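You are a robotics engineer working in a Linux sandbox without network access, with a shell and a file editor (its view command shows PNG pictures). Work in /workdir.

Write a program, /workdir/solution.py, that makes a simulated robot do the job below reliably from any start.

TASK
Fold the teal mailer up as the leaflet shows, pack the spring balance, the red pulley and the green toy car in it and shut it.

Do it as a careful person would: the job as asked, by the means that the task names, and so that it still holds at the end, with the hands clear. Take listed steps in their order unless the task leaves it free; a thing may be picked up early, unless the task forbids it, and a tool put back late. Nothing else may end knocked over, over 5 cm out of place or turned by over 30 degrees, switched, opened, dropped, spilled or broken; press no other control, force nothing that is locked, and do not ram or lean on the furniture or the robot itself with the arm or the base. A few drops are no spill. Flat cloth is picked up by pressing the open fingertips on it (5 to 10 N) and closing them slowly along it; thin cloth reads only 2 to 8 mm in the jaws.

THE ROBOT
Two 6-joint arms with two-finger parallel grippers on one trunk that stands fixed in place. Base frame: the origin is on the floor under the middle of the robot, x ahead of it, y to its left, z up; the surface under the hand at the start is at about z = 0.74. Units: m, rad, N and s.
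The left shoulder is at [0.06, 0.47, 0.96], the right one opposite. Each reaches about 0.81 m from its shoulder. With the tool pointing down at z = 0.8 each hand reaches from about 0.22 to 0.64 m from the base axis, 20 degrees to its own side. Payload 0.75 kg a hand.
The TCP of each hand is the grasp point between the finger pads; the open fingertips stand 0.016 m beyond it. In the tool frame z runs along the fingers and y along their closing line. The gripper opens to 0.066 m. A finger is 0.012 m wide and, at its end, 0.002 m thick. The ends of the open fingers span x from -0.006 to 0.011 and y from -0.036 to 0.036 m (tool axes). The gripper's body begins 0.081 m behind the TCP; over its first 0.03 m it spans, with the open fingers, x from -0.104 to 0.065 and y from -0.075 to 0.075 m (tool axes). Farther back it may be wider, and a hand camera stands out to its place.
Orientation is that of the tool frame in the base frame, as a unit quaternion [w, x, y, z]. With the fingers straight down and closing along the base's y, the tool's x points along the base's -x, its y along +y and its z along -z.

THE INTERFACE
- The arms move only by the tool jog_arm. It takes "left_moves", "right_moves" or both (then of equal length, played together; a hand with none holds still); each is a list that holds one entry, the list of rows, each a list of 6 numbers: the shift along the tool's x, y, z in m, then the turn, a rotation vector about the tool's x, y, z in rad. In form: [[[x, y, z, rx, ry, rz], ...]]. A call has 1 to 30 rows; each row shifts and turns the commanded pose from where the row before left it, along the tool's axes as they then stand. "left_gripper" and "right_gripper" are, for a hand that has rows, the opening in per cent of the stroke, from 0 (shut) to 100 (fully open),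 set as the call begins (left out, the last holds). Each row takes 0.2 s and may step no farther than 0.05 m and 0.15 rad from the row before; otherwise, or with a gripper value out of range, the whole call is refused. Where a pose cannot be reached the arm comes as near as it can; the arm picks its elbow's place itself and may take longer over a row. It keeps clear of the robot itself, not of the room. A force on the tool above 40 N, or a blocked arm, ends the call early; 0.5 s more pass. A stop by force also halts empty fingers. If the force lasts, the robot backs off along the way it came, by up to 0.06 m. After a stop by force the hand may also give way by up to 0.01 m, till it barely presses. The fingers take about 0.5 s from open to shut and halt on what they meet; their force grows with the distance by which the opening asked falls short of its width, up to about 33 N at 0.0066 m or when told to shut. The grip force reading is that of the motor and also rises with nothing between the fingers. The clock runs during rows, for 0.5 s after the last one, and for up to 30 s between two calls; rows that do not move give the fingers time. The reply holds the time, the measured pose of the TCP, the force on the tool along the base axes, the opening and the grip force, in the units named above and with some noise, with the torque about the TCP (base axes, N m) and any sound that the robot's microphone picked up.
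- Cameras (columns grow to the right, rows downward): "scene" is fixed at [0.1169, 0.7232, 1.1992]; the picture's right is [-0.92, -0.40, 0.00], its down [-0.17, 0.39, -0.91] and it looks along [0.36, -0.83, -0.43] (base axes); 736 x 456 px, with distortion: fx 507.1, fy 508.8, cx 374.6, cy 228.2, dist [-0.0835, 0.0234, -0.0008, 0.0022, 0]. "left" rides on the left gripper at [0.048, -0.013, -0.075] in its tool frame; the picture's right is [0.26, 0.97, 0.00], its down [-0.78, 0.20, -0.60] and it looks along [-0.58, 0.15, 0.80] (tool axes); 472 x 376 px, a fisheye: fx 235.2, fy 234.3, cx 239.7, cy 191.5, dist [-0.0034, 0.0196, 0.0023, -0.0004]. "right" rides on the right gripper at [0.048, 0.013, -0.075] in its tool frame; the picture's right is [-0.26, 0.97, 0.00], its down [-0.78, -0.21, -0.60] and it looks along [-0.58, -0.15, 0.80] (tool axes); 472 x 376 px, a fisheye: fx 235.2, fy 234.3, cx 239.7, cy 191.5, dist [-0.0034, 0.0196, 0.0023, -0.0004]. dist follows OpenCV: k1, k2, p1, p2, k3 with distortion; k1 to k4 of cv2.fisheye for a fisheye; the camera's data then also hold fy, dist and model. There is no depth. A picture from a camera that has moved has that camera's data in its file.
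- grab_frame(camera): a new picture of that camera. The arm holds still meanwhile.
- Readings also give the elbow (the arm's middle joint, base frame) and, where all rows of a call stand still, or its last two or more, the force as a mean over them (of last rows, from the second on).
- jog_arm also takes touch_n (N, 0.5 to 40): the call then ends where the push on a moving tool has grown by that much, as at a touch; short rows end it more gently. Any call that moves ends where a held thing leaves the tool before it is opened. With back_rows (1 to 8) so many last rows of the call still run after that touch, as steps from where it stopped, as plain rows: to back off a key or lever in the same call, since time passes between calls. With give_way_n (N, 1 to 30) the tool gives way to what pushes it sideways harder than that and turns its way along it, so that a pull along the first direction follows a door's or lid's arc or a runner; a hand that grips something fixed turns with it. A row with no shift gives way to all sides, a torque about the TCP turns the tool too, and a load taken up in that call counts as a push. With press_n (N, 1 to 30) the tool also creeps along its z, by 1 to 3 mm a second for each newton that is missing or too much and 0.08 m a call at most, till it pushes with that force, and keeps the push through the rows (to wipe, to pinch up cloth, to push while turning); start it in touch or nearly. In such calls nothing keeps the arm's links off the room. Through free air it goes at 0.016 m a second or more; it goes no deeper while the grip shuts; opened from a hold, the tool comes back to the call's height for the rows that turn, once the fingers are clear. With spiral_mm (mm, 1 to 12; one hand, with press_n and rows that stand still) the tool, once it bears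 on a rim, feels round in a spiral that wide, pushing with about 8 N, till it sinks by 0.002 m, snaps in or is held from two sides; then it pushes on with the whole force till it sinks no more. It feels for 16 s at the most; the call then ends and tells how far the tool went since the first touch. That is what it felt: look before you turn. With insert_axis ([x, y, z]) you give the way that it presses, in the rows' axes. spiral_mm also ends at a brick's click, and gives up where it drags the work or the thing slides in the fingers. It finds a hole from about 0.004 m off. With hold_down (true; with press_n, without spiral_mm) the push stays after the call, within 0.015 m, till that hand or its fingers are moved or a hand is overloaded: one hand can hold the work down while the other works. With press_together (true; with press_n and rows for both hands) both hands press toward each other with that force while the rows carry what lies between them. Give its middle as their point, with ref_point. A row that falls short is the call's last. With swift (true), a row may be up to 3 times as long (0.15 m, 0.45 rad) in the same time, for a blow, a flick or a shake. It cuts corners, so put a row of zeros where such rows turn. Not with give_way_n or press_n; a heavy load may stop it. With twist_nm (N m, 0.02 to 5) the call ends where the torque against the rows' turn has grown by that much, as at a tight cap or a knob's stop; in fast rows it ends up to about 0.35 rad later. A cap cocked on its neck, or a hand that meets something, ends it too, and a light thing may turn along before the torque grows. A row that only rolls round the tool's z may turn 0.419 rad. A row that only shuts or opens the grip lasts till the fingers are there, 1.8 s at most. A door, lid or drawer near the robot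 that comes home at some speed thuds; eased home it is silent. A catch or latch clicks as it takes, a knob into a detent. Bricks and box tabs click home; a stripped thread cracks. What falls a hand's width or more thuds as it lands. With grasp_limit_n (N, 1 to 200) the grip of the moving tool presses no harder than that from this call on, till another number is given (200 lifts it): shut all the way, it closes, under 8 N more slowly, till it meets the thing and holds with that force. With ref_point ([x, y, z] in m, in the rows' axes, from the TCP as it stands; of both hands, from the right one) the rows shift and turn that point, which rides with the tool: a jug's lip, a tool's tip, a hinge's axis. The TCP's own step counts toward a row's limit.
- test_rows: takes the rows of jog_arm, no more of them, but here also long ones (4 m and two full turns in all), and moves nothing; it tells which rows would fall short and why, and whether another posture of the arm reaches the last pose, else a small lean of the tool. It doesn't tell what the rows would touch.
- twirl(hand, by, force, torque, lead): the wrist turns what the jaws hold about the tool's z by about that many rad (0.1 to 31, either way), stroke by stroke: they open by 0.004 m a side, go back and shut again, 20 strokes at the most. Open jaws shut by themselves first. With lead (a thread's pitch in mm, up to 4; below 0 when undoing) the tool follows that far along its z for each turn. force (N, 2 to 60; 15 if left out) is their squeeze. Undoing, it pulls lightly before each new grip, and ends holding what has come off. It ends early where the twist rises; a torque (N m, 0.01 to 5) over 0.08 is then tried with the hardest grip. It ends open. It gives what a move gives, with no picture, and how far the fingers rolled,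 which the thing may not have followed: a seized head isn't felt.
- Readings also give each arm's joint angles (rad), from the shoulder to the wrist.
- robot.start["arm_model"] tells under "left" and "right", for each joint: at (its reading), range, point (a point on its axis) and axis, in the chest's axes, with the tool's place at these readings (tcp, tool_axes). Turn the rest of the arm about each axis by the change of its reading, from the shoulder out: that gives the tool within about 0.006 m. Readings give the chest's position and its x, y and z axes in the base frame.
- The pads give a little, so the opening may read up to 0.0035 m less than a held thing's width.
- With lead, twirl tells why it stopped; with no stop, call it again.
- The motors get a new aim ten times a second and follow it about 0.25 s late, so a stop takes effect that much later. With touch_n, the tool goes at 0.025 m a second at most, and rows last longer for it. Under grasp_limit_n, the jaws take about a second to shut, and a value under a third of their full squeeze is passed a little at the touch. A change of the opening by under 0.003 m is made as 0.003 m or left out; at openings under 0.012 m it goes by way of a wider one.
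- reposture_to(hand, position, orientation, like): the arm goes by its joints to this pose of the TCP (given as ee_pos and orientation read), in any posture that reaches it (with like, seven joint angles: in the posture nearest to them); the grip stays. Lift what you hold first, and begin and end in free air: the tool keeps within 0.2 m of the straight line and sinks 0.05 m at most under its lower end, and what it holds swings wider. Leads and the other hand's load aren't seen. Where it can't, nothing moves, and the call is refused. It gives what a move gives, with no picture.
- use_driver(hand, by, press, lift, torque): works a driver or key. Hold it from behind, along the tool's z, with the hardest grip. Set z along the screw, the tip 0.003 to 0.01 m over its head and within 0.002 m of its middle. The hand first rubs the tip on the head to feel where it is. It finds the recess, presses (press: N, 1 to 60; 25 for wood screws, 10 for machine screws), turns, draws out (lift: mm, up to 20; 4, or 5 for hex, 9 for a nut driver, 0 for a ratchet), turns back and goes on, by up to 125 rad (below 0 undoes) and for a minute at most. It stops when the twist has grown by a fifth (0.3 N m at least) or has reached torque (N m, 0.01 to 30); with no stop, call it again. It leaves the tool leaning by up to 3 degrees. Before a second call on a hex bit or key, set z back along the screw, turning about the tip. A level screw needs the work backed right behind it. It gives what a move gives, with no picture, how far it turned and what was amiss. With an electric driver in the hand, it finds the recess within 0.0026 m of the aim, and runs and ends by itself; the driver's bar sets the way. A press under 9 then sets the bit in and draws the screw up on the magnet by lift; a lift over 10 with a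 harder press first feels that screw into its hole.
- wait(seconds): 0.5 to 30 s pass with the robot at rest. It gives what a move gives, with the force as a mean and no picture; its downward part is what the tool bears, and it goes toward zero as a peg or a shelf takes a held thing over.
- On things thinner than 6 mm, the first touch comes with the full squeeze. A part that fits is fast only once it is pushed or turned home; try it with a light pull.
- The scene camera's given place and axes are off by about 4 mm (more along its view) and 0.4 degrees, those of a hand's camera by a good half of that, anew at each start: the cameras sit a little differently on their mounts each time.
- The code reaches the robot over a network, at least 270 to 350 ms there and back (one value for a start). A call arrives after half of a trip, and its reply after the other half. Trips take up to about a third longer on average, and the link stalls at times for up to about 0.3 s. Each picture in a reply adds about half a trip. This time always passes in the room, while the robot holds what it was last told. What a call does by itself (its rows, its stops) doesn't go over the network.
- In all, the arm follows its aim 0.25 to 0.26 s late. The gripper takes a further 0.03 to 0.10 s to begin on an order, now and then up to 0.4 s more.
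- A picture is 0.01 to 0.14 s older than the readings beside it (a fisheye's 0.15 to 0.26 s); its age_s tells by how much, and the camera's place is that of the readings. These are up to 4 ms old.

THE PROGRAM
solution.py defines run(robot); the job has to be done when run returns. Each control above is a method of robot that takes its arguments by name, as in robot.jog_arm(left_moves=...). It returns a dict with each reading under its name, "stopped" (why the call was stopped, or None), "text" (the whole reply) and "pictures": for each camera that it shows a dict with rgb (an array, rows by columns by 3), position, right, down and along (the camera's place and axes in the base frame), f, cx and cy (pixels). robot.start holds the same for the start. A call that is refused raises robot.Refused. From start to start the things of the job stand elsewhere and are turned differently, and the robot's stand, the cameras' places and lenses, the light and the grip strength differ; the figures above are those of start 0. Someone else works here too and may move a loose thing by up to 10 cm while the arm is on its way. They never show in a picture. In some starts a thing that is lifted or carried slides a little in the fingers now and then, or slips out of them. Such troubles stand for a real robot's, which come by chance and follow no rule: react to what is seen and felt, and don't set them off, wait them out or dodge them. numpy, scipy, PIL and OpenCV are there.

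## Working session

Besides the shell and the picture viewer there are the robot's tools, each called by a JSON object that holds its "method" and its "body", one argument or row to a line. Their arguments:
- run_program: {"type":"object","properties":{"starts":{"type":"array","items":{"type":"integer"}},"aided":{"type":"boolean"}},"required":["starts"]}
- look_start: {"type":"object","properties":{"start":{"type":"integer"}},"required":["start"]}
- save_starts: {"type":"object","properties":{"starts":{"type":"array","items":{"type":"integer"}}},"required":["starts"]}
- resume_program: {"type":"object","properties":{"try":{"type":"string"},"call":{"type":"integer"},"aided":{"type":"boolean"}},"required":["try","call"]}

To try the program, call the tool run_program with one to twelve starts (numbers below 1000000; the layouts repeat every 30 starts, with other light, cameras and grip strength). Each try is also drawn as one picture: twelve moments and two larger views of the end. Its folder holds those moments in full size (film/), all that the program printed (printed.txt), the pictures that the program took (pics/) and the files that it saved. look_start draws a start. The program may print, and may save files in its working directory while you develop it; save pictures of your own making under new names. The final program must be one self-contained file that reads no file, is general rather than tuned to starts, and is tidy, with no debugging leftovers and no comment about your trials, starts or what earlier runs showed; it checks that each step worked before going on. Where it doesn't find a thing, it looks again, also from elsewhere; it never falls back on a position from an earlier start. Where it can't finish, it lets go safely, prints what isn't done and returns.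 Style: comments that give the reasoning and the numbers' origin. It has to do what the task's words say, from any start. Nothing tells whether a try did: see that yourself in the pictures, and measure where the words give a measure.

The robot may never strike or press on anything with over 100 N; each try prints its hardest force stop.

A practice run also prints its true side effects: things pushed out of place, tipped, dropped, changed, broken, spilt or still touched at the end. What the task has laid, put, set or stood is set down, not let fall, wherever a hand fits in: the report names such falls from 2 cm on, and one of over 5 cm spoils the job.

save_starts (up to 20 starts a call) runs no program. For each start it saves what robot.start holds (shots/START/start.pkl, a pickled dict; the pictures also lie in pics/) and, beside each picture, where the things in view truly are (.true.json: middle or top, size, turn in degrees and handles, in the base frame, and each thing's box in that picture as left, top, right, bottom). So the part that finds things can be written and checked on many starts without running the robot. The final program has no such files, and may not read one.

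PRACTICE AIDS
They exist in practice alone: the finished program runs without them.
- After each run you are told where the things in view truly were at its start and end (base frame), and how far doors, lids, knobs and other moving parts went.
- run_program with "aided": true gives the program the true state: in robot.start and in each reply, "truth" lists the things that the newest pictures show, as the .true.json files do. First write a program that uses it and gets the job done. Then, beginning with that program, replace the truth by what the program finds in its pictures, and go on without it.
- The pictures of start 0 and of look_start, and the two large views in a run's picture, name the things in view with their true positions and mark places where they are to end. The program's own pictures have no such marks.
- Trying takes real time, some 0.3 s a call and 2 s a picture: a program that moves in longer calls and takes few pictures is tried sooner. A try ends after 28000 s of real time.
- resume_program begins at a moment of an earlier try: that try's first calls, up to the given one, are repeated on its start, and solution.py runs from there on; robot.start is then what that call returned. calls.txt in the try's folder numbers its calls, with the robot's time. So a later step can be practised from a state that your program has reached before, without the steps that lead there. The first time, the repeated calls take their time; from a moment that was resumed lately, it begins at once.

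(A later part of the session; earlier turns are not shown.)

```bash
cd /workdir/dev && cat ex.py dbg.py e2.py mk.py o.sh p.sh
```

```text
MIR=np.diag([1.,-1,1,1])
MID=A(.0025,0,TIP)
OTHER={'left':'right','right':'left'}
def cs(a): return np.cos(np.radians(a)),np.sin(np.radians(a))
def aim(az,el,x=(0,0,-1)): return toolR(-(Rz(az)@Ry(-el)@A(1,0,0)),x)
def Q(R,p,at=MID): return T_(R,A(*p)/1e3-R@A(*at))
def off(T,u=0,v=0,z=0): return T_(p=A(u,v,z)/1e3)@T
def own(h,T): return T if h=='left' else MIR@T@MIR
def steps(a,b,d): return np.linspace(a,b,int(abs(a-b)/d)+2)[1:]
def probe(g,h,Ts):
    cur=g.arm[h].cmd; rows=[]
    for b in Ts: d=inv(cur)@b; cur=b; rows.append([float(v) for v in(*d[:3,3],*logr(d[:3,:3]))])
    r=g.r.test_rows(**{h+'_moves':[rows]}); g.n+=1
    return r['text']
class Hand:
    """one hand, addressed in the mailer's frame and mirrored for the right one"""
    def __init__(s,g,h): s.g=g; s.h=h; s.a=g.arm[h]; s.s=-SIGN[h]; s.n='L' if h=='left' else 'R'
    def world(s,T): return s.g.M@own(s.h,T)
    def local(s,T): return own(s.h,inv(s.g.M)@T)
    def goal(s): return s.local(s.a.goal)
    def point(s,at): s.a.at=A(*at)*[1,s.s,1]
    def pos(s): return app(inv(s.g.M)@s.a.true(),s.a.at)*[1e3,1e3*s.s,1e3]
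    def force(s): return s.g.M[:3,:3].T@s.a.force*[1,s.s,1]
    def go(s,T=None,push=None,gap=None,tag='_',**kw):
        Ts=[s.a.goal] if T is None else [s.world(t) for t in(T if isinstance(T,list) else [T])]
        if gap is not None: kw[s.h+'_gripper']=float(np.clip(gap/.66,0,100))
        if push is not None: kw['push']={s.h:s.g.M[:3,:3]@(A(*push)*[1,s.s,1])}
        ok=s.g.move(**{s.h:Ts},tag=tag,**kw)
        if not ok and getattr(s.g,'held',None) and s.g.held[0]!=s.h:
            h,T,F=s.g.held; s.g.arm[h].push=np.zeros(3); s.g.move(**{h:T},push={h:(0,0,-F)},rows=2,tag='repress')
        return ok
    def travel(s,T,gap=None,**kw):
        a,b=ik(s.h,s.a.goal),ik(s.h,s.world(T)); s.a.push=np.zeros(3)
        return s.go([s.local(fk(s.h,a+(b-a)*t)) for t in steps(0,1,.1/(abs(b-a).max()+1e-6))],gap=gap,step=.045,turn=.14,free=True,**kw)
    def settle(s): s.g.settle(s.h)
    def by(s,u=0,v=0,z=0,**kw): return s.go(off(s.goal(),u,v,z),**kw)
    def hold(s,R,p,gap,F=15,high=70):
        at=A(.0025-.0065*np.sign(R[2,0])*(abs(R[2,0])>.1),0,TIP); s.point(at)
        s.travel(Q(R,(*p,high),at),gap); s.go(Q(R,(*p,12),at),free=True); s.settle()
        s.go(Q(R,(*p,3),at),step=.004); s.go(push=(0,0,-F),rows=3,still=1,tag='hold'); s.g.held=(s.h,s.a.goal,F)
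    def unhold(s,up=80):
        s.g.held=None; s.go(push=(0,0,0),rows=2); T=s.goal(); s.go(off(T,*(T[:3,2]*up/T[2,2])))
HOLD_R=aim(100,60,(0,0,1))
def hold_base(H): H.hold(HOLD_R,(-17,13),0,high=90)
def pad(v,z,u=0,tilt=15,x=-1,finger=1,gap=66,lean=0):
    """the tip of the outer (1) or inner (-1) finger at (u,v,z), the jaws closing along v"""
    return Q(aim(90,90-tilt,(x,0,0))@Ry(lean*x),A(u,v,z)-finger*gap/2*A(0,cs(tilt)[0],-cs(tilt)[1]))
def lift_edge(H,u,v0,r,top=36,tilt=15,F=8,anchor=(0,-150),x=-1):
    H.point(A(.0025,-.033*x,TIP)); d=unit(A(anchor[0]-u,anchor[1]-v0-r,0))*F
    pt=lambda rr,th=0,dz=0:pad(v0+rr*cs(th)[0],.6+dz+rr*cs(th)[1],u,tilt,x)
    H.travel(pt(r+6,0,70),66); H.go(pt(r+6,0,8),free=True); H.settle()
    H.go(pt(r+6,0,-1),step=.003,push=(0,0,-2),tag='touch')
    H.go(pt(r-2,0,-1),rows=3,still=1,push=d+(0,0,-2),tag='side'); e=np.clip(H.pos()[1]-v0-r,-6,0); v0+=e
    H.go(pt(r,0,6),rows=4,push=d,tag='up')
    H.go([pt(r,t) for t in steps(np.degrees(6/r),top,np.degrees(3/r))],push=d*.7+(0,0,-1.5),tag='arc')
    H.go(pt(r+2,top),rows=2,push=(0,0,0)); H.go(pt(r+20,top*.6),tag='off')
    return pt
def ear_pose(w,th,el,r=36,d=10):
    """pinch on the left ear of wall w (+1 back) at wall angle th; the ear bends into the tool's plane"""
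    z=aim(90,el)[:,2]; wall='back' if w>0 else 'front'; n='bearL' if w>0 else 'fearL'
    zw=frames({wall:th})[wall][:3,:3].T@z; a=np.degrees(np.arctan2(-zw[2],-zw[1]))
    F=frames({wall:th,n:a})[n]; y=F[:3,2]; R=np.array([np.cross(y,z),y,z]).T
    if (R[:,0]@F[:3,0]>0)!=(w>0): R=R*[-1,-1,1]
    return Q(R,app(F,A(w*(54+r),85+d,1.5)/1e3)*1e3)
def wall_path(w,a,b): return [ear_pose(w,t,np.interp(t,(0,50,130),(42,35,35))) for t in steps(a,b,4)]
def raise_wall(H,w):
    lift_edge(H,78*w,85,49); H.point(MID); T=ear_pose(w,0,42,33,28)
    H.by(z=70); H.travel(off(T,0,45,70),45); H.go(off(T,0,30,0),free=True); H.settle()
    H.go(T,step=.006,tag='scoop'); H.go(gap=10,still=2)
    H.go(ear_pose(w,0,42),step=.006,tag='deep'); H.go(gap=0,still=2,tag='pinch')
    if H.a.gap<.001: raise RuntimeError('no ear')
    for a,b,F in((0,40,2.5),(40,90,2.5),(90,143,2)): H.go(wall_path(w,a,b),push=(-F*w,0,0),tag='raise%d'%b)
    H.g.call('wait',seconds=30); H.go(tag='dwelt')
    H.go(wall_path(w,143,90),push=(0,0,0)); H.go(gap=53,still=2); H.by(v=60,tag='out')
def ear_push(w,a,th=80,d=36,r=24,gap=7):
    wall='back' if w>0 else 'front'; n='bearL' if w>0 else 'fearL'
    p=app(frames({wall:th,n:a})[n],A(w*(54+r),85+d,1.5-gap)/1e3)*1e3
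    az=np.interp(a,(0,90,170),(75,90,105) if w>0 else (92,85,70))
    return Q(aim(az,37)@Rz(-90) if w>0 else aim(az,40)@Rz(180),p)
def fold_ear(H,w,top=175,th=82,dwell=3):
    H.point(MID); E=lambda a:ear_push(w,a,th,r=np.interp(a,(60,130),(24,13)))
    H.travel(off(E(-30),0,50,40),0); H.go(E(-30),free=True); H.settle()
    for a,b in((-30,90),(90,140),(140,top)): H.go([E(t) for t in steps(a,b,9)],tag='ear%d'%b)
    if dwell: H.g.call('wait',seconds=dwell); H.go(tag='dwelt')
    H.go([E(t) for t in steps(top,75,10)]); H.by(0,60,50,tag='earback')



def right_walls(H):
    H.point(MID); F=lambda u,z=48:jaw(62,z,72,0,0,u,8); B=lambda u,v=115,z=112:jaw(v,z,50,0,0,u,0)
    H.travel(F(-98,85),0); H.go(F(-98),free=True); H.settle(); H.go(F(-59),step=.008,still=2,tag='front up'); H.go(F(-90),step=.008,tag='let'); H.go(F(-90,90))
    H.travel(B(20,160,130)); H.go(B(120,150,120),free=True); H.go(B(120),free=True); H.settle(); H.go(B(52),step=.008,still=2,tag='back up'); H.go(B(100),step=.008,tag='let'); H.go(B(100,165,125))
def jaw(v,z,ang,gap,finger,u=-20,lean=None):
    """tip of the outer (1) or inner (-1) finger at (v,z); the tool rises at ang from the outward horizontal"""
    return pad(v,z,u,90-ang,-1,finger,gap,np.interp(ang,(45,80),(0,10)) if lean is None else lean)
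def on_outer(t,r,out=0): return A(88.2,1.5)+r*A(*cs(t))+out*A(*cs(t-90))
def scoop_path(): return [jaw(205,0,40,60,1),jaw(152,11,40,60,1),jaw(*on_outer(45,60,1.5),48,60,1),jaw(*on_outer(70,60,1.5),55,60,1),jaw(*on_outer(92,60,1.5),62,60,1)]
def bend(t,ang,gap): return jaw(*on_outer(t,52,-1.5),ang,gap,-1)
def raise_side(H):
    lift_edge(H,-20,151,61,tilt=15,anchor=(0,0)); H.point(MID)
    H.go(jaw(228,25,40,60,1),gap=60); H.go(jaw(226,4,40,60,1),free=True); H.settle(); H.go(jaw(222,0,40,60,1),step=.004,tag='down')
    for T in scoop_path(): H.go(T,step=.008,tag='scoop')
    H.g.call('wait',seconds=5); H.go(tag='dwelt')
    H.go([jaw(*on_outer(t,60,1.5),62,60,1) for t in(70,50)])
def crease_top(H):
    H.go(jaw(*on_outer(45,58,6),62,60,1)); H.go(bend(48,62,24),gap=24,rows=3,tag='astride')
    for t,ang,gap in((42,80,22),(30,98,18),(18,112,9)): H.go(bend(t,ang,gap),gap=gap,turn=.08,tag='bend')
    H.g.call('wait',seconds=8); H.go(tag='dwelt')
    H.go(jaw(*on_outer(42,55,-8),95,40,-1),gap=40,rows=3,tag='relax'); H.by(v=-5,z=75,tag='off')
def on_inner(t,total,s=41):
    """point on the inner wall's outside, s from its crease; the top crease takes the first 92 degrees"""
    top=min(total-10,92); return on_outer(t,59.1)+6.8*A(*cs(t+top))+s*A(*cs(t+total))+1.5*A(*cs(t+total-90))
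def roll_side(H):
    H.point(MID); P=lambda t,total,ang,gap,dv=0,dz=0:jaw(*on_inner(t,total)+(dv,dz),ang,gap,-1)
    H.go(P(40,50,65,60,25,40),gap=60); H.go(P(40,50,65,60,22),free=True); H.settle()
    for a in((40,50,65),(55,62,68),(70,72,70),(83,85,72),(85,105,74)): H.go(P(*a,60),step=.006,tag='ell')

    for a in((86,120,76,50),(87,135,80,39),(88,150,84,30),(89,165,88,20)): H.go(P(*a),gap=a[3],rows=3,tag='roll')
    H.go(P(90,180,90,10),gap=0,rows=3,still=2,tag='home')
    H.go(gap=24,still=1); H.go(jaw(83,36,90,24,0)); H.go(gap=0,still=5,grasp_limit_n=8,tag='_light')
    for z in(28,20): H.go(jaw(84.5,z,90,24,0),push=(0,0,-14),rows=3,still=1,tag='drag')
    H.go(push=(0,0,0),rows=2); H.go(gap=36,still=2,grasp_limit_n=200); H.by(z=75,tag='away')
HUB=jaw(200,150,60,0,0,-10,0)
def withdraw(H):
    T=H.goal(); H.point(MID); H.go(off(T,0,0,max(0,110-app(T,MID)[2]*1e3))); H.go(Q(H.goal()[:3,:3],(-10,200,150))); H.travel(HUB)
def side_wall(H): raise_side(H); crease_top(H); roll_side(H)
import base64,zlib,traceback
np.set_printoptions(suppress=True,linewidth=200,precision=1)
SHORT={'front wall':'front','back wall':'back','lid':'lid','left front ear':'fearL','right front ear':'fearR','left back ear':'bearL','right back ear':'bearR','left outer wall':'outerL','right outer wall':'outerR','left wall top':'topL','right wall top':'topR','left inner wall':'innerL','right inner wall':'innerR','left lid wing':'wingL','right lid wing':'wingR'}
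OUT=[]
def truth_ang(tr): return {SHORT.get(t['name'][12:],t['name'][12:]):t['now'] for t in tr or [] if t['name'].startswith('teal mailer ') and 'now' in t}
def truth_str(tr):
    if not tr: return ''
    m=[t for t in tr if t['name']=='teal mailer']
    return (('M%s y%s t%s '%(m[0]['centre'],m[0]['yaw']+90,m[0]['tilt'])).replace('0.','.') if m else '')+' '.join('%s:%.0f'%(k,v) for k,v in sorted(truth_ang(tr).items()) if abs(v)>=2)
def _say(s,*a): OUT.append('%d '%s.n+' '.join(str(x) for x in a))
def _note(s,tag,G):
    s.log.append(dict(n=s.n,tag=tag,hands=list(G),truth=s.last.get('truth'),clock=s.last['clock'],M=s.M,arms={h:dict(q=a.q,cmd=a.cmd,goal=a.goal,true=a.true(),gap=a.gap,force=a.force,side=a.side.copy(),edge=a.edge.copy()) for h,a in s.arm.items()}))
    if tag[:1]!='_':
        Mi=inv(s.M) if s.M is not None else np.eye(4)
        s.say(tag,*['%s at%s e%s F%s g%.1f'%(h[0],app(Mi@s.arm[h].true(),s.arm[h].at)*1e3,Mi[:3,:3]@(app(s.arm[h].true(),s.arm[h].at)-app(s.arm[h].goal,s.arm[h].at))*1e3,np.round(Mi[:3,:3]@s.arm[h].force).astype(int),s.arm[h].gap*1e3) for h in G],truth_str(s.last.get('truth')) if VERB else '')
def _pic(s,c,r,tag):
    s.log.append(dict(n=s.n,tag=tag,pic=c,truth=r.get('truth'),T=s.cam_pose(c),M=s.M,ang=dict(s.ang)))
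    if tag not in('cal','_') and r.get('truth'): s.say('pic',c['name'],tag,truth_str(r.get('truth')))
Rig.say=_say;Rig.note=_note;Rig.pic=_pic
VERB=False
FAKE={h+k:v for h in HANDS for k,v in(('_ee_pos',[.3,0,1]),('_orientation',[0,0,1,0]),('_joint angles',[1]*7),('_finger_gap',0),('_force',[0,0,0]))}
STATES={}
def snapshot(g,name):
    d={k:v for k,v in g.__dict__.items() if k not in('r','log','last','arm')}; d['arm']={h:dict(a.__dict__) for h,a in g.arm.items()}
    STATES[name]=pickle.dumps(d); g.say('== state',name)
def restore(robot):
    g=Rig.__new__(Rig); d=pickle.loads(zlib.decompress(base64.b64decode(STATE))); arms=d.pop('arm'); g.__dict__.update(d); g.r=robot; g.log=[]; g.last=dict(robot.start,clock=0); g.arm={}
    for h in arms: a=Arm(h,robot.start if h+'_ee_pos' in robot.start else FAKE); a.__dict__.update(arms[h]); g.arm[h]=a
    return g
def true_M(truth):
    T={t['name']:t for t in truth}; m=T['teal mailer']; return T_(Rz(m['yaw']+90),(*m['centre'][:2],.74))
def run(robot):
    g=restore(robot) if STATE else Rig(robot)
    try: main(g)
    except Exception: OUT.append(traceback.format_exc()[-900:]); print(OUT[-1][-300:])
    pickle.dump(dict(log=g.log,states=STATES),open('log.pkl','wb')); open('out.txt','w').write('\n'.join(OUT)+'\n')
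def truth_M(tr):
    T={t['name']:t for t in tr}; a=[(0,0)]; b=[T['teal mailer']['centre'][:2]]; y=[]
    for n,p,ax in(('front wall',(-54,0),90),('back wall',(54,0),-90),('left outer wall',(0,88.2),0),('right outer wall',(0,-88.2),180)):
        t=T.get('teal mailer '+n)
        if t: a.append(p); b.append(t['pivot'][:2]); y.append((np.degrees(np.arctan2(t['axis'][1],t['axis'][0]))-ax+180)%360-180)
    R=Rz(np.mean(y+[T['teal mailer']['yaw']+90])); return T_(R,[*(np.mean(b,0)-R[:2,:2]@np.mean(a,0)/1e3),.74])
def cheat(g,cam='scene'):
    r=g.call('grab_frame',camera=cam); c=dict(r['pictures'][cam]); c['name']=cam
    if cam in g.arm: c['q']=g.arm[cam].q.copy(); c['X']=inv(g.arm[cam].read)@camT(c); c['gap']=g.arm[cam].gap
    Mt=truth_M(r['truth'])
    if not hasattr(g,'D'): g.D=g.M@inv(Mt)
    M=g.D@Mt; d=log6(inv(g.M)@M); g.M=M; g.pic(c,r,'moved %.1f %.1f %.1fdeg'%(d[3]*1e3,d[4]*1e3,np.degrees(d[2])))
VERB=True
def main(g):
    L,R=Hand(g,'left'),Hand(g,'right'); withdraw(L); R.unhold(); withdraw(R); cheat(g)
    hold_base(L); fold_ear(R,-1,150,84,20); fold_ear(R,1,150,84,20); withdraw(R); cheat(g); snapshot(g,'earsR')
    right_walls(R); withdraw(R); cheat(g); snapshot(g,'upright')
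    side_wall(R); withdraw(R); L.unhold(); withdraw(L); cheat(g); snapshot(g,'sideR')
    hold_base(R); side_wall(L); withdraw(L); R.unhold(); withdraw(R); cheat(g); snapshot(g,'sideL')
#!/usr/bin/env python3
# usage: mk.py exp.py [run_dir state_name]
import sys,pickle,zlib,base64,glob,os
os.chdir('/workdir/dev')
parts=open('parts.txt').read().split()
src=''.join(open(f).read() for f in parts+['dbg.py',sys.argv[1]])
st=None
if len(sys.argv)>2:
    d=glob.glob('/workdir/runs/%s*'%sys.argv[2])[0]
    raw=pickle.load(open(d+'/log.pkl','rb'))['states'][sys.argv[3]]; st=base64.b64encode(zlib.compress(raw)).decode()
    print('resume',os.path.basename(d),'call',pickle.loads(raw)['n'])
open('/workdir/solution.py','w').write(src+'\nSTATE=%r\n'%st); compile(src,'s','exec')
#!/bin/bash
cd /workdir; d=$(ls -d runs/${1}* | tail -1); echo $d; sed 's/M\[[^]]*\] y[-0-9.]* t0//' $d/out.txt
#!/bin/bash
# p.sh N cols scale [pattern] : montage of the last N pictures of the last run
cd /workdir; d=$(ls -d runs/${RUN}* | tail -1); python3 dev/mont.py dev/z.png $2 $3 $(ls $d/pics/*$4*.png | tail -$1)
```

```bash
cd /workdir && cat dev/chk.py dev/env.py dev/a.py dev/mont.py; dev/o.sh 036; ls runs | tail -8; ls runs/036*
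```

```text
exec(open('/workdir/dev/env.py').read())
from scipy.spatial import cKDTree
def hexa(c0,c1,step=3.):
    """surface points between two quads"""
    c0,c1=np.array(c0,float),np.array(c1,float); out=[]
    n=int(np.linalg.norm(c1-c0,axis=1).max()/step)+2
    for k,t in enumerate(np.linspace(0,1,n)):
        q=c0*(1-t)+c1*t
        for i in range(4):
            m=int(np.linalg.norm(q[i]-q[i-1])/step)+2; out.append(np.linspace(q[i-1],q[i],m))
        if k in(0,n-1):
            m=int(np.linalg.norm(q[1]-q[0])/step)+2; mm=int(np.linalg.norm(q[3]-q[0])/step)+2
            for s in np.linspace(0,1,m): out.append(np.linspace(q[0]*(1-s)+q[1]*s,q[3]*(1-s)+q[2]*s,mm))
    return np.vstack(out)
def quad(x0,x1,y0,y1,d): return [(x0,y0,16-d),(x1,y0,16-d),(x1,y1,16-d),(x0,y1,16-d)]
def gripper(gap):
    G={}
    for s,n in((1,'+'),(-1,'-')):
        q=lambda x0,x1,y0,y1,d:quad(x0,x1,s*(y0+gap/2),s*(y1+gap/2),d)
        G['tip'+n]=hexa(q(-3,8,0,2,0),q(-7,12,1,7,12),2)
        G['fing'+n]=np.vstack([hexa(q(-7,12,1,7,12),q(-24,27,5,25,60)),hexa(q(-24,27,5,25,60),q(-24,24,6,26,75)),hexa(q(-20,20,6,26,75),q(-20,20,6,26,92))])
    G['rail']=hexa(quad(-22,22,-76,76,92),quad(-22,22,-76,76,122),4)
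    G['fish']=hexa(quad(22,65,-25,25,91),quad(22,65,-25,25,111),4)
    G['cam']=np.vstack([hexa([(-100,-22,-96),(-60,-22,-114),(-60,22,-114),(-100,22,-96)],[(-114,-22,-130),(-72,-22,-146),(-72,22,-146),(-114,22,-130)],4),hexa(quad(-70,-20,-15,15,135),quad(-70,-20,-15,15,155),4)])
    G['wrist']=hexa(quad(-36,30,-22,22,100),quad(-35,35,-35,35,235),5)
    return {k:v/1e3 for k,v in G.items()}
def poly_dist(poly,q):
    a=np.asarray(poly,float); b=np.roll(a,-1,0); e=b-a; w=q[:,None]-a; t=np.clip((w*e).sum(2)/((e*e).sum(1)+1e-9),0,1)
    d=np.linalg.norm(w-t[...,None]*e,axis=2).min(1); return np.where(inside(poly,q),0,d)
def check(name,h,Ts,angs,gap,Ms=((.34,.06,0),(.34,.16,0)),lim=8,other=None):
    G=gripper(gap); res={}
    if isinstance(angs,dict): angs=[angs]*len(Ts)
    def add(k,d,i):
        if d<lim and(k not in res or d<res[k][0]): res[k]=(d,i)
    if other is not None: O=cKDTree(np.vstack([app(other[0],p) for p in gripper(other[1]).values()]))
    for i,(T,ang) in enumerate(zip(Ts,angs)):
        F=frames(ang)
        for gn,p in G.items():
            W=app(T,p); add((gn,'table'),W[:,2].min()*1e3,i)
            if other is not None: add((gn,'other'),O.query(W)[0].min()*1e3-10,i)
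            B=app(T_(Rz(Ms[0][2]),(Ms[0][0],Ms[0][1],.74)),W); add((gn,'shelf'),np.maximum(B[:,0]-.175,B[:,2]-.835).min()*1e3,i)
            for n in PANELS:
                q=app(inv(F[n]),W)*1e3; dz=np.maximum(abs(q[:,2]-1.5)-1.5,0); k=dz<lim
                if k.any(): add((gn,n),np.hypot(poly_dist(PANELS[n][3],q[k,:2]),dz[k]).min(),i)
    out=name+': '+' '.join('%s/%s %.0f@%d'%(*k,*v) for k,v in res.items())
    for m in Ms:
        qs=[ik(h,T_(Rz(m[2]),(m[0],m[1],.74))@T) for T in Ts]
        if any(q is None for q in qs): out+='\n   y%.2f unreachable'%m[1]; continue
        qs=np.array(qs); mg=np.minimum(qs-QLO,QHI-qs).min(0)
        out+='\n   y%.2f elbow %.2f..%.2f q3 %.1f..%.1f q4 %.2f..%.2f roll %.1f..%.1f%s'%(m[1],qs[:,2].min(),qs[:,2].max(),qs[:,3].min(),qs[:,3].max(),qs[:,4].min(),qs[:,4].max(),qs[:,5].min(),qs[:,5].max(),' LIMIT' if mg.min()<.08 else '')
    print(out)
def Q(R,p,at=(0,0,TIP)): return T_(R,A(*p)/1e3-R@A(*at))
def cs(a): return np.cos(np.radians(a)),np.sin(np.radians(a))
import sys,os,glob
for f in open('/workdir/dev/parts.txt').read().split(): exec(open('/workdir/dev/'+f).read())
np.set_printoptions(suppress=True,linewidth=200,precision=2)
def plots(series,out='/workdir/dev/z.png',cols=3,w=500,h=300):
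    ims=[]
    for title,sets in series:
        im=np.full((h,w,3),255,np.uint8); X=np.concatenate([np.asarray(s[0],float) for s in sets]); Y=np.concatenate([np.asarray(s[1],float) for s in sets])
        x0,x1,y0,y1=X.min(),X.max()+1e-9,Y.min(),Y.max()+1e-9
        f=lambda x,y:(int(45+(x-x0)/(x1-x0)*(w-55)),int(h-20-(y-y0)/(y1-y0)*(h-40)))
        for t in np.linspace(0,1,5):
            y=y0+t*(y1-y0); cv2.line(im,f(x0,y),f(x1,y),(220,220,220)); cv2.putText(im,'%.3g'%y,(0,f(x0,y)[1]+4),0,.4,(0,0,0))
            x=x0+t*(x1-x0); cv2.putText(im,'%.3g'%x,(f(x,y0)[0]-20,h-4),0,.4,(0,0,0))
        for k,s in enumerate(sets):
            col=[(0,0,255),(255,0,0),(0,160,0),(0,0,0),(255,0,255),(0,160,220)][k%6]
            for x,y in zip(s[0],s[1]): cv2.circle(im,f(x,y),2,col,-1)
        cv2.putText(im,title,(50,14),0,.5,(0,0,0)); ims.append(im)
    while len(ims)%cols: ims.append(np.full((h,w,3),255,np.uint8))
    cv2.imwrite(out,np.vstack([np.hstack(ims[i:i+cols]) for i in range(0,len(ims),cols)]))
def axes(h,q):
    s=SIGN[h]; T,e,w=fk(h,q,True); R=rotv([0,0,s*q[0]]); y=R[:,1]; f=unit(w-e)
    return np.array([[0,0,s],y,y,s*f,rotv(s*f*q[3])@y,s*T[:3,2]]),np.array([shoulder(h),shoulder(h),e,w,w,w]),T,e,w
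def levers(h,q):
    ax,pt,T,e,w=axes(h,q); g=A(0,0,-1)
    pts=[(e,1),(w,2),(w+T[:3,2]*.1,5)]
    return np.array([[np.dot(np.cross(p-pt[j],g),ax[j]) if j<=m else 0 for p,m in pts]+[np.dot(np.cross(T[:3,0],g),ax[j])] for j in range(6)])
def true_M(truth):
    T={t['name']:t for t in truth}; m=T['teal mailer']; a=[];b=[]
    flat={'front wall':(-83.5,0),'back wall':(83.5,0),'left outer wall':(0,117.8),'right outer wall':(0,-117.8),'lid':(165.4,0),'left inner wall':(0,183.1),'right inner wall':(0,-183.1),'left front ear':(-82.1,108.7),'right front ear':(-82.1,-108.7),'left back ear':(82.1,108.7),'right back ear':(82.1,-108.7),'left wall top':(0,150.7),'right wall top':(0,-150.7)}
    for n,p in flat.items():
        if 'teal mailer '+n in T: a.append(A(*p)/1e3); b.append(T['teal mailer '+n]['centre'][:2])
    a=np.array(a+[(0,0)]);b=np.array(b+[m['centre'][:2]]); ca,cb=a.mean(0),b.mean(0); u,v=a-ca,b-cb
    yaw=np.arctan2((u[:,0]*v[:,1]-u[:,1]*v[:,0]).sum(),(u*v).sum()); R=rotv([0,0,yaw])
    return T_(R,[*(cb-R[:2,:2]@ca),.74])
def load(run): return pickle.load(open(glob.glob('/workdir/runs/%s*'%run)[0]+'/log.pkl','rb'))['log']
exec(open('/workdir/dev/chk.py').read())
exec(open('/workdir/dev/ex.py').read())
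for h in('left','right'):
  Ms=((.345,.06,0),(.345,.12,0))
  m=lambda Ts:[own(h,T) for T in Ts]
  ho=(own(OTHER[h],Q(HOLD_R,(-17,13,3))),0)
  for w in(1,-1):
    ts=[58,74,85,95]
    angs=[dict(back=max(t,74) if w>0 else 84,front=max(t,74) if w<0 else 80,bearL=90,fearL=90,bearR=90,fearR=90) for t in ts]
    check('poke%d'%w,h,m([off(wall_poke(w,58),0,75,45),off(wall_poke(w,58),0,40,0)]+[wall_poke(w,t) for t in ts]),angs[:1]*2+angs,0,Ms,8,ho)
import sys,cv2,numpy as np
out,cols,sc=sys.argv[1],int(sys.argv[2]),float(sys.argv[3])
ims=[cv2.imread(f) for f in sys.argv[4:]]
ims=[cv2.resize(i,None,fx=sc,fy=sc,interpolation=cv2.INTER_CUBIC if sc>1 else cv2.INTER_AREA) for i in ims]
h=max(i.shape[0] for i in ims);w=max(i.shape[1] for i in ims)
M=np.zeros((h*((len(ims)+cols-1)//cols),w*cols,3),np.uint8)
for k,i in enumerate(ims):
    cv2.putText(i,sys.argv[4+k].split('/')[-1][:-4],(3,14),0,.5,(0,255,255),1)
    M[k//cols*h:k//cols*h+i.shape[0],k%cols*w:k%cols*w+i.shape[1]]=i
cv2.imwrite(out,M)
runs/036_start23
129 pic scene moved 1.0 1.2 0.0deg  bearL:87 fearL:83
135 hold l at[-16.4  13.2   2.2] e[ 0.6  0.2 -0.8] F[ 5 -5 12] g0.0  back:76 bearL:87 fearL:83 front:78
137    ! right hand out of reach, approached as far as the arm can: row 1 (row 1: the arm would meet the robot's body; short by 0.018 m and 0.017 rad)
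138 repress l at[-17.3  14.7   1.9] e[-0.3  1.7 -1.1] F[ 2 -2 15] g0.0  back:76 bearL:87 fearL:83 front:78
139    ! right hand out of reach, approached as far as the arm can: row 1 (row 1: the arm would meet the robot's body; short by 0.031 m and 0.017 rad)
139 ear90 r at[ -83.1 -162.4   57.5] e[0. 0. 0.] F[ 0 -3  1] g0.0  back:76 bearL:87 fearL:83 front:78
140 repress l at[-17.2  14.3   1.8] e[-0.2  1.3 -1.2] F[ 0  2 20] g0.0  back:76 bearL:87 fearL:83 front:78
141    ! right hand out of reach, approached as far as the arm can: row 1 (row 1: the arm would meet the robot's body; short by 0.03 m and 0.035 rad)
141 ear140 r at[ -83.3 -162.3   57.5] e[0. 0. 0.] F[ 0 -3  1] g0.0  back:76 bearL:87 fearL:83 front:78
142 repress l at[-17.3  14.6   1.9] e[-0.3  1.6 -1.1] F[ 3 -2 15] g0.0  back:76 bearL:87 fearL:83 front:78
143    ! right hand out of reach, approached as far as the arm can: row 1 (row 1: the arm would meet the robot's body; short by 0.028 m and 0.052 rad)
143 ear150 r at[ -83.1 -162.1   57.4] e[0. 0. 0.] F[-1 -2  1] g0.0  back:76 bearL:87 fearL:83 front:78
144 repress l at[-17.5  14.7   1.9] e[-0.5  1.7 -1.1] F[ 0  1 19] g0.0  back:76 bearL:87 fearL:83 front:78
146 dwelt r at[ -81.4 -159.    61.1] e[1.7 3.1 3.6] F[ 2  3 -4] g0.0  back:76 bearL:87 fearL:83 front:78
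147    ! right hand out of reach, approached as far as the arm can: row 1 (row 1: the arm would meet the robot's body; short by 0.01 m and 0.017 rad)
148 repress l at[-17.6  14.9   1.8] e[-0.6  1.9 -1.2] F[ 0  1 20] g0.0  back:76 bearL:87 fearL:83 front:78
149 earback r at[ -69.6 -205.1  108.7] e[ 4.9  2.9 -0. ] F[ 2  2 -3] g0.0  back:76 bearL:87 fearL:83 front:78
153 ear90 r at[ 23.2 -92.2  27.4] e[ 3.  -0.2  3. ] F[ 0 -2  2] g0.0  back:88 bearL:87 bearR:78 fearL:83 front:78
154 ear140 r at[ 27.2 -61.4  18.2] e[0.2 0.5 0.8] F[-2 -4  2] g0.0  back:76 bearL:87 bearR:136 fearL:83 front:78
155 ear150 r at[ 29.9 -57.8  18.3] e[-1.6 -0.4  1.3] F[-2 -4  3] g0.0  back:75 bearL:87 bearR:143 fearL:83 front:78
157 dwelt r at[ 31.1 -56.8  17.4] e[-0.3  0.6  0.4] F[0 1 1] g0.0  back:75 bearL:87 bearR:146 fearL:83 front:78
159 earback r at[  27.5 -160.4   78.9] e[4.1 0.7 2.5] F[ 3  2 -3] g0.0  back:75 bearL:87 bearR:88 fearL:83 front:78
163 pic scene moved -1.9 1.8 -0.0deg  back:75 bearL:87 bearR:88 fearL:83 front:78
163 == state earsR
168 front up r at[-60.3 -60.   48.8] e[-1.3  2.   0.8] F[-2 -5  2] g0.0  back:75 bearL:87 bearR:88 fearL:83 front:93
169 let r at[-89.4 -59.1  52.8] e[0.6 2.9 4.8] F[ 2  6 -3] g0.0  back:75 bearL:87 bearR:88 fearL:83 front:84
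176 back up r at[  57.6 -115.1  115.4] e[ 5.6 -0.1  3.4] F[ 5  6 -2] g0.0  back:89 bearL:87 bearR:88 fearL:83 front:84 lid:3 wingR:11
177 let r at[  99.4 -113.2  112.9] e[-0.6  1.8  0.9] F[-3 -4  1] g0.0  back:83 bearL:87 bearR:88 fearL:83 front:84
182 pic scene moved 0.0 0.0 0.0deg  back:83 bearL:87 bearR:88 fearL:83 front:84
182 == state upright
187 touch r at[ -21.4 -218.2    1.2] e[-1.4 -0.2  1.6] F[-1 -3 12] g65.9  back:83 bearL:87 bearR:88 fearL:83 front:84
188 side r at[ -19.3 -212.3    1.3] e[ 0.7 -2.3  1.7] F[ -5 -19  14] g66.1  back:82 bearL:87 bearR:88 fearL:83 front:84
189 up r at[ -17.6 -211.     8. ] e[2.4 1.  1.4] F[ 3 -5 -3] g65.9  back:82 bearL:87 bearR:88 fearL:83 front:84 outerR:3
190 arc r at[ -17.6 -197.2   41.7] e[2.4 3.2 5.2] F[-2 -9  2] g65.9  back:82 bearL:87 bearR:88 fearL:83 front:84 innerR:26 topR:15
192 off r at[ -17.  -225.2   33.9] e[3.  1.1 3.4] F[ 2  4 -2] g65.9  back:82 bearL:87 bearR:88 fearL:83 front:84 innerR:8
196 down r at[ -19.4 -205.8   24.4] e[ 0.6 -3.1  1.4] F[ -4 -12  15] g59.0  back:82 bearL:87 bearR:88 fearL:83 front:84 innerR:8
197    ! stopped in row 3 (right hand): the force on the tool passed its limit at 43 N (the readings are from after the stop); the commanded pose is now the measured one
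197 scoop r at[ -14.2 -200.6   24.4] e[0. 0. 0.] F[2 3 0] g59.2  back:82 bearL:87 bearR:88 fearL:83 front:84 innerR:8
198 repress l at[-12.5  11.4   4.6] e[2.7 0.2 1.6] F[1 0 1] g0.0  back:82 bearL:87 bearR:88 fearL:83 front:84 innerR:8
199 scoop r at[ -25.8 -135.2   30.6] e[-5.8 -2.5 -3.4] F[-2 -2  2] g60.0  back:81 bearL:87 bearR:87 fearL:83 front:84 innerR:8
200 scoop r at[ -22.6 -111.7   62.2] e[-2.6 -2.3 -0.8] F[ 0  0 -3] g60.3  back:81 bearL:87 bearR:87 fearL:83 front:84 innerR:26 outerR:3 topR:18
201 scoop r at[-20.8 -88.6  71.9] e[-0.8 -3.  -2.7] F[-2 -4  0] g60.5  back:81 bearL:87 bearR:87 fearL:83 front:84 innerR:28 outerR:3 topR:40
202 scoop r at[-20.1 -65.   73.8] e[-0.1 -3.9 -1.8] F[-2 -5  0] g60.5  back:80 bearL:87 bearR:87 fearL:83 front:84 innerR:28 outerR:3 topR:62
204 dwelt r at[-20.8 -63.1  74.1] e[-0.8 -2.  -1.5] F[-2 -5  0] g60.3  back:80 bearL:87 bearR:87 fearL:83 front:84 innerR:26 outerR:3 topR:64
207 astride r at[ -21.6 -132.7   39.9] e[-1.6 -0.3  4.4] F[ 2  4 -3] g24.0  back:80 bearL:87 bearR:87 fearL:83 front:84 innerR:13 topR:35
208 bend r at[ -21.3 -136.7   36.1] e[-1.3 -0.   0.6] F[-2 -4  2] g21.0  back:80 bearL:87 bearR:87 fearL:83 front:84 innerR:11 topR:30
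209 bend r at[ -20.6 -141.4   31. ] e[-0.6  0.   0.9] F[-1 -5  2] g17.9  back:80 bearL:87 bearR:87 fearL:83 front:84 innerR:8 topR:22
210 bend r at[ -19.2 -141.3   21.1] e[0.8 0.1 0.4] F[-2 -6  2] g8.0  back:80 bearL:87 bearR:87 fearL:83 front:84 innerR:5 topR:10
212 dwelt r at[ -22.3 -140.1   19.8] e[-2.3  1.2 -0.8] F[-1 -5  2] g8.2  back:80 bearL:87 bearR:87 fearL:83 front:84 innerR:5 topR:9
213 relax r at[ -22.8 -142.3   49.4] e[-2.8  1.4  3.4] F[ 2  6 -2] g40.2  back:80 bearL:87 bearR:87 fearL:83 front:84 innerR:9 topR:16
214 off r at[ -25.9 -135.9  125.3] e[-5.9  2.7  4.3] F[ 0  1 -2] g40.2  back:80 bearL:87 bearR:87 fearL:83 front:84 innerR:9 topR:16
219 ell r at[ -21.5 -165.3   72.7] e[-1.5 -1.9 -1.8] F[-1 -3  1] g60.2  back:80 bearL:87 bearR:87 fearL:83 front:84 innerR:9 topR:16
220 ell r at[ -20.7 -132.5   80.1] e[-0.7 -1.8 -2.2] F[-2 -4  1] g60.2  back:80 bearL:87 bearR:87 fearL:83 front:84 innerR:9 topR:16
221 ell r at[ -20.8 -102.    76.4] e[-0.8 -1.3 -1.9] F[-1 -4  0] g60.2  back:80 bearL:87 bearR:87 fearL:83 front:84 innerR:9 topR:16
222 ell r at[-21.2 -79.3  62.5] e[-1.2 -1.4 -0.9] F[-2 -5  1] g60.2  back:80 bearL:87 bearR:87 fearL:83 front:84 innerR:9 topR:16
223 ell r at[-21.9 -75.9  44.8] e[-1.9 -1.1 -2. ] F[-2 -5  1] g60.2  back:80 bearL:87 bearR:87 fearL:83 front:84 innerR:9 topR:16
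224 roll r at[-20.6 -72.3  36.8] e[-0.6  0.  -1.2] F[-2 -5  2] g50.1  back:80 bearL:87 bearR:87 fearL:83 front:84 innerR:9 topR:16
225 roll r at[-19.1 -73.4  29.2] e[ 0.9 -1.2 -1.7] F[-2 -5  1] g39.0  back:80 bearL:87 bearR:87 fearL:83 front:84 innerR:9 topR:16
226 roll r at[-18.7 -76.3  22.8] e[ 1.3 -0.9 -2.2] F[-1 -6  1] g30.1  back:80 bearL:87 bearR:87 fearL:83 front:84 innerR:9 topR:16
227 roll r at[-18.7 -80.8  18.2] e[ 1.3 -1.1 -2.9] F[-2 -6  1] g20.2  back:80 bearL:87 bearR:87 fearL:83 front:84 innerR:9 topR:16
228 home r at[-17.2 -86.1  17.5] e[ 2.8 -1.2 -1.9] F[-2 -6  2] g0.0  back:80 bearL:87 bearR:87 fearL:83 front:84 innerR:9 topR:16
232 drag r at[-24.9 -96.8   8.2] e[ -4.9 -12.3 -19.8] F[-1  1  4] g0.0  back:80 bearL:87 bearR:87 fearL:83 front:84 innerR:9 topR:8
233 drag r at[-22.7 -95.    5.8] e[ -2.7 -10.5 -14.2] F[-1  2 14] g0.3  back:80 bearL:87 bearR:87 fearL:83 front:84 innerR:6
236 away r at[-21.1 -83.6 102.4] e[-1.1  0.9  7.4] F[ 1  1 -2] g36.0  back:80 bearL:87 bearR:87 fearL:83 front:84 innerR:9 topR:12
245 pic scene moved 9.1 54.9 -2.9deg  bearL:87 fearL:83 innerR:9 topR:12
245 == state sideR
251 hold r at[-16.5 -13.1   4.2] e[ 0.5 -0.1  1.2] F[ 1  7 19] g0.0  back:80 bearL:87 bearR:87 fearL:83 front:84 topR:12
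256 touch l at[-17.4 206.8   2.8] e[  2.6 -11.2   3.2] F[-2  1  8] g65.9  back:80 bearL:87 bearR:87 fearL:83 front:84
257 side l at[-19.7 181.8   4.3] e[  0.3 -28.2   4.7] F[-2  1  2] g65.9  back:80 bearL:87 bearR:87 fearL:83 front:84
258 up l at[-14.6 180.5  18.4] e[  5.4 -25.5  11.8] F[ 0  0 -3] g65.9  back:80 bearL:87 bearR:87 fearL:83 front:84
259 arc l at[-14.5 176.2  48.4] e[  5.5 -18.1  11.9] F[ 1  0 -3] g65.9  back:80 bearL:87 bearR:87 fearL:83 front:84
261 off l at[-16.3 214.8  34. ] e[ 3.7 -5.6  3.6] F[0 1 3] g65.9  back:80 bearL:87 bearR:87 fearL:83 front:84
266 down l at[-13.1 195.2  29. ] e[ 6.9 -7.5  6. ] F[-3  1  2] g60.0  back:80 bearL:87 bearR:87 fearL:83 front:84
267 scoop l at[-11.1 177.9  31.4] e[ 8.9 -7.8  8.4] F[ 3  0 -4] g60.0  back:80 bearL:87 bearR:87 fearL:83 front:84
268 scoop l at[-12.  125.5  45.9] e[ 8.  -7.2 11.9] F[ 3  1 -4] g60.0  back:80 bearL:87 bearR:87 fearL:83 front:84
269 scoop l at[-14.2 106.1  72. ] e[ 5.8 -3.3  9. ] F[ 3 -1 -4] g60.0  back:80 bearL:87 bearR:87 fearL:83 front:84
270 scoop l at[-12.4  83.6  86.9] e[ 7.6 -2.  12.3] F[-1  0 -3] g60.0  back:80 bearL:87 bearR:87 fearL:83 front:84
271 scoop l at[-12.2  58.2  88.8] e[ 7.8 -2.9 13.2] F[ 1 -1 -3] g60.0  back:80 bearL:87 bearR:87 fearL:83 front:84
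273 dwelt l at[-16.8  58.4  83.9] e[ 3.2 -2.8  8.3] F[1 0 2] g60.0  back:80 bearL:87 bearR:87 fearL:83 front:84
276 astride l at[-13.  126.6  44.7] e[ 7.  -5.9  9.2] F[1 1 2] g24.0  back:80 bearL:87 bearR:87 fearL:83 front:84
277 bend l at[-10.9 130.1  46.8] e[ 9.1 -6.6 11.3] F[-1 -1 -2] g21.0  back:80 bearL:87 bearR:87 fearL:83 front:84
278 bend l at[-12.2 136.4  39.3] e[ 7.8 -5.   9.2] F[-3  2  1] g17.9  back:80 bearL:87 bearR:87 fearL:83 front:84
279 bend l at[-10.8 136.7  29.6] e[ 9.2 -4.7  9. ] F[-3  4  2] g8.0  back:80 bearL:87 bearR:87 fearL:83 front:84
281 dwelt l at[-15.7 137.   27.5] e[ 4.3 -4.4  6.8] F[ 1 -1  0] g8.0  back:80 bearL:87 bearR:87 fearL:83 front:84
282 relax l at[-13.9 138.2  56.3] e[ 6.1 -5.4 10.4] F[ 4 -2 -1] g40.0  back:80 bearL:87 bearR:87 fearL:83 front:84
283 off l at[-17.8 133.4 131.8] e[ 2.2 -5.2 10.8] F[ 1  0 -3] g40.0  back:80 bearL:87 bearR:87 fearL:83 front:84 topR:12
288 ell l at[-12.9 156.3  81.7] e[ 7.1 -7.1  7.1] F[-3  1  0] g60.0  back:80 bearL:87 bearR:87 fearL:83 front:84
289 ell l at[-11.7 127.6  94.5] e[ 8.3 -3.  12.2] F[ 0  1 -2] g60.0  back:80 bearL:87 bearR:87 fearL:83 front:84
290 ell l at[-13.   97.   84.5] e[ 7.  -3.7  6.3] F[-3  2  1] g60.0  back:80 bearL:87 bearR:87 fearL:83 front:84
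291 ell l at[-10.7  73.3  70.3] e[ 9.3 -4.5  6.9] F[-2  2  0] g60.0  back:80 bearL:87 bearR:87 fearL:83 front:84
292 ell l at[-11.6  68.9  54.4] e[ 8.4 -5.9  7.6] F[-3  1  1] g60.0  back:80 bearL:87 bearR:87 fearL:83 front:84
293 roll l at[-11.3  66.   46. ] e[ 8.7 -6.3  8. ] F[-2  2  1] g49.9  back:80 bearL:87 bearR:87 fearL:83 front:84
294 roll l at[-8.8 66.4 39.7] e[11.2 -5.8  8.8] F[-2  1  2] g39.0  back:80 bearL:87 bearR:87 fearL:86 front:83
295 roll l at[-9.7 69.7 33.8] e[10.3 -5.7  8.8] F[-3  2  1] g30.1  back:80 bearL:87 bearR:87 fearL:87 front:83
296 roll l at[-9.8 74.3 29.8] e[10.2 -5.4  8.7] F[-3  3  2] g20.2  back:80 bearL:87 bearR:87 fearL:88 front:82
297 home l at[-8.8 80.5 29.3] e[11.2 -4.4  9.9] F[-3  3  2] g1.9  back:80 bearL:87 bearR:87 fearL:90 front:82
301 drag l at[-7.8 84.  32. ] e[12.2 -0.5  4. ] F[ 8 -2  8] g2.9  back:80 bearL:87 bearR:87 fearL:85 front:92
302 drag l at[-10.8  83.1  22.9] e[ 9.2 -1.4  2.9] F[ 4 -2  8] g3.0  back:80 bearL:87 bearR:87 fearL:86 front:93
305 away l at[-12.3  79.2 111.6] e[ 7.7 -5.3 16.6] F[ 0  1 -3] g35.5  back:80 bearL:87 bearR:87 fearL:83 front:84 topR:12
314 pic scene moved 1.7 -0.6 -1.1deg  bearL:87 bearR:87 fearL:83 innerR:9 topR:12
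314 == state sideL
029_start23
030_start23
031_start23
032_start23
033_start23
034_start23
035_start23
036_start23
calls.txt
film
film.png
log.pkl
out.txt
pics
printed.txt
solution.py
```

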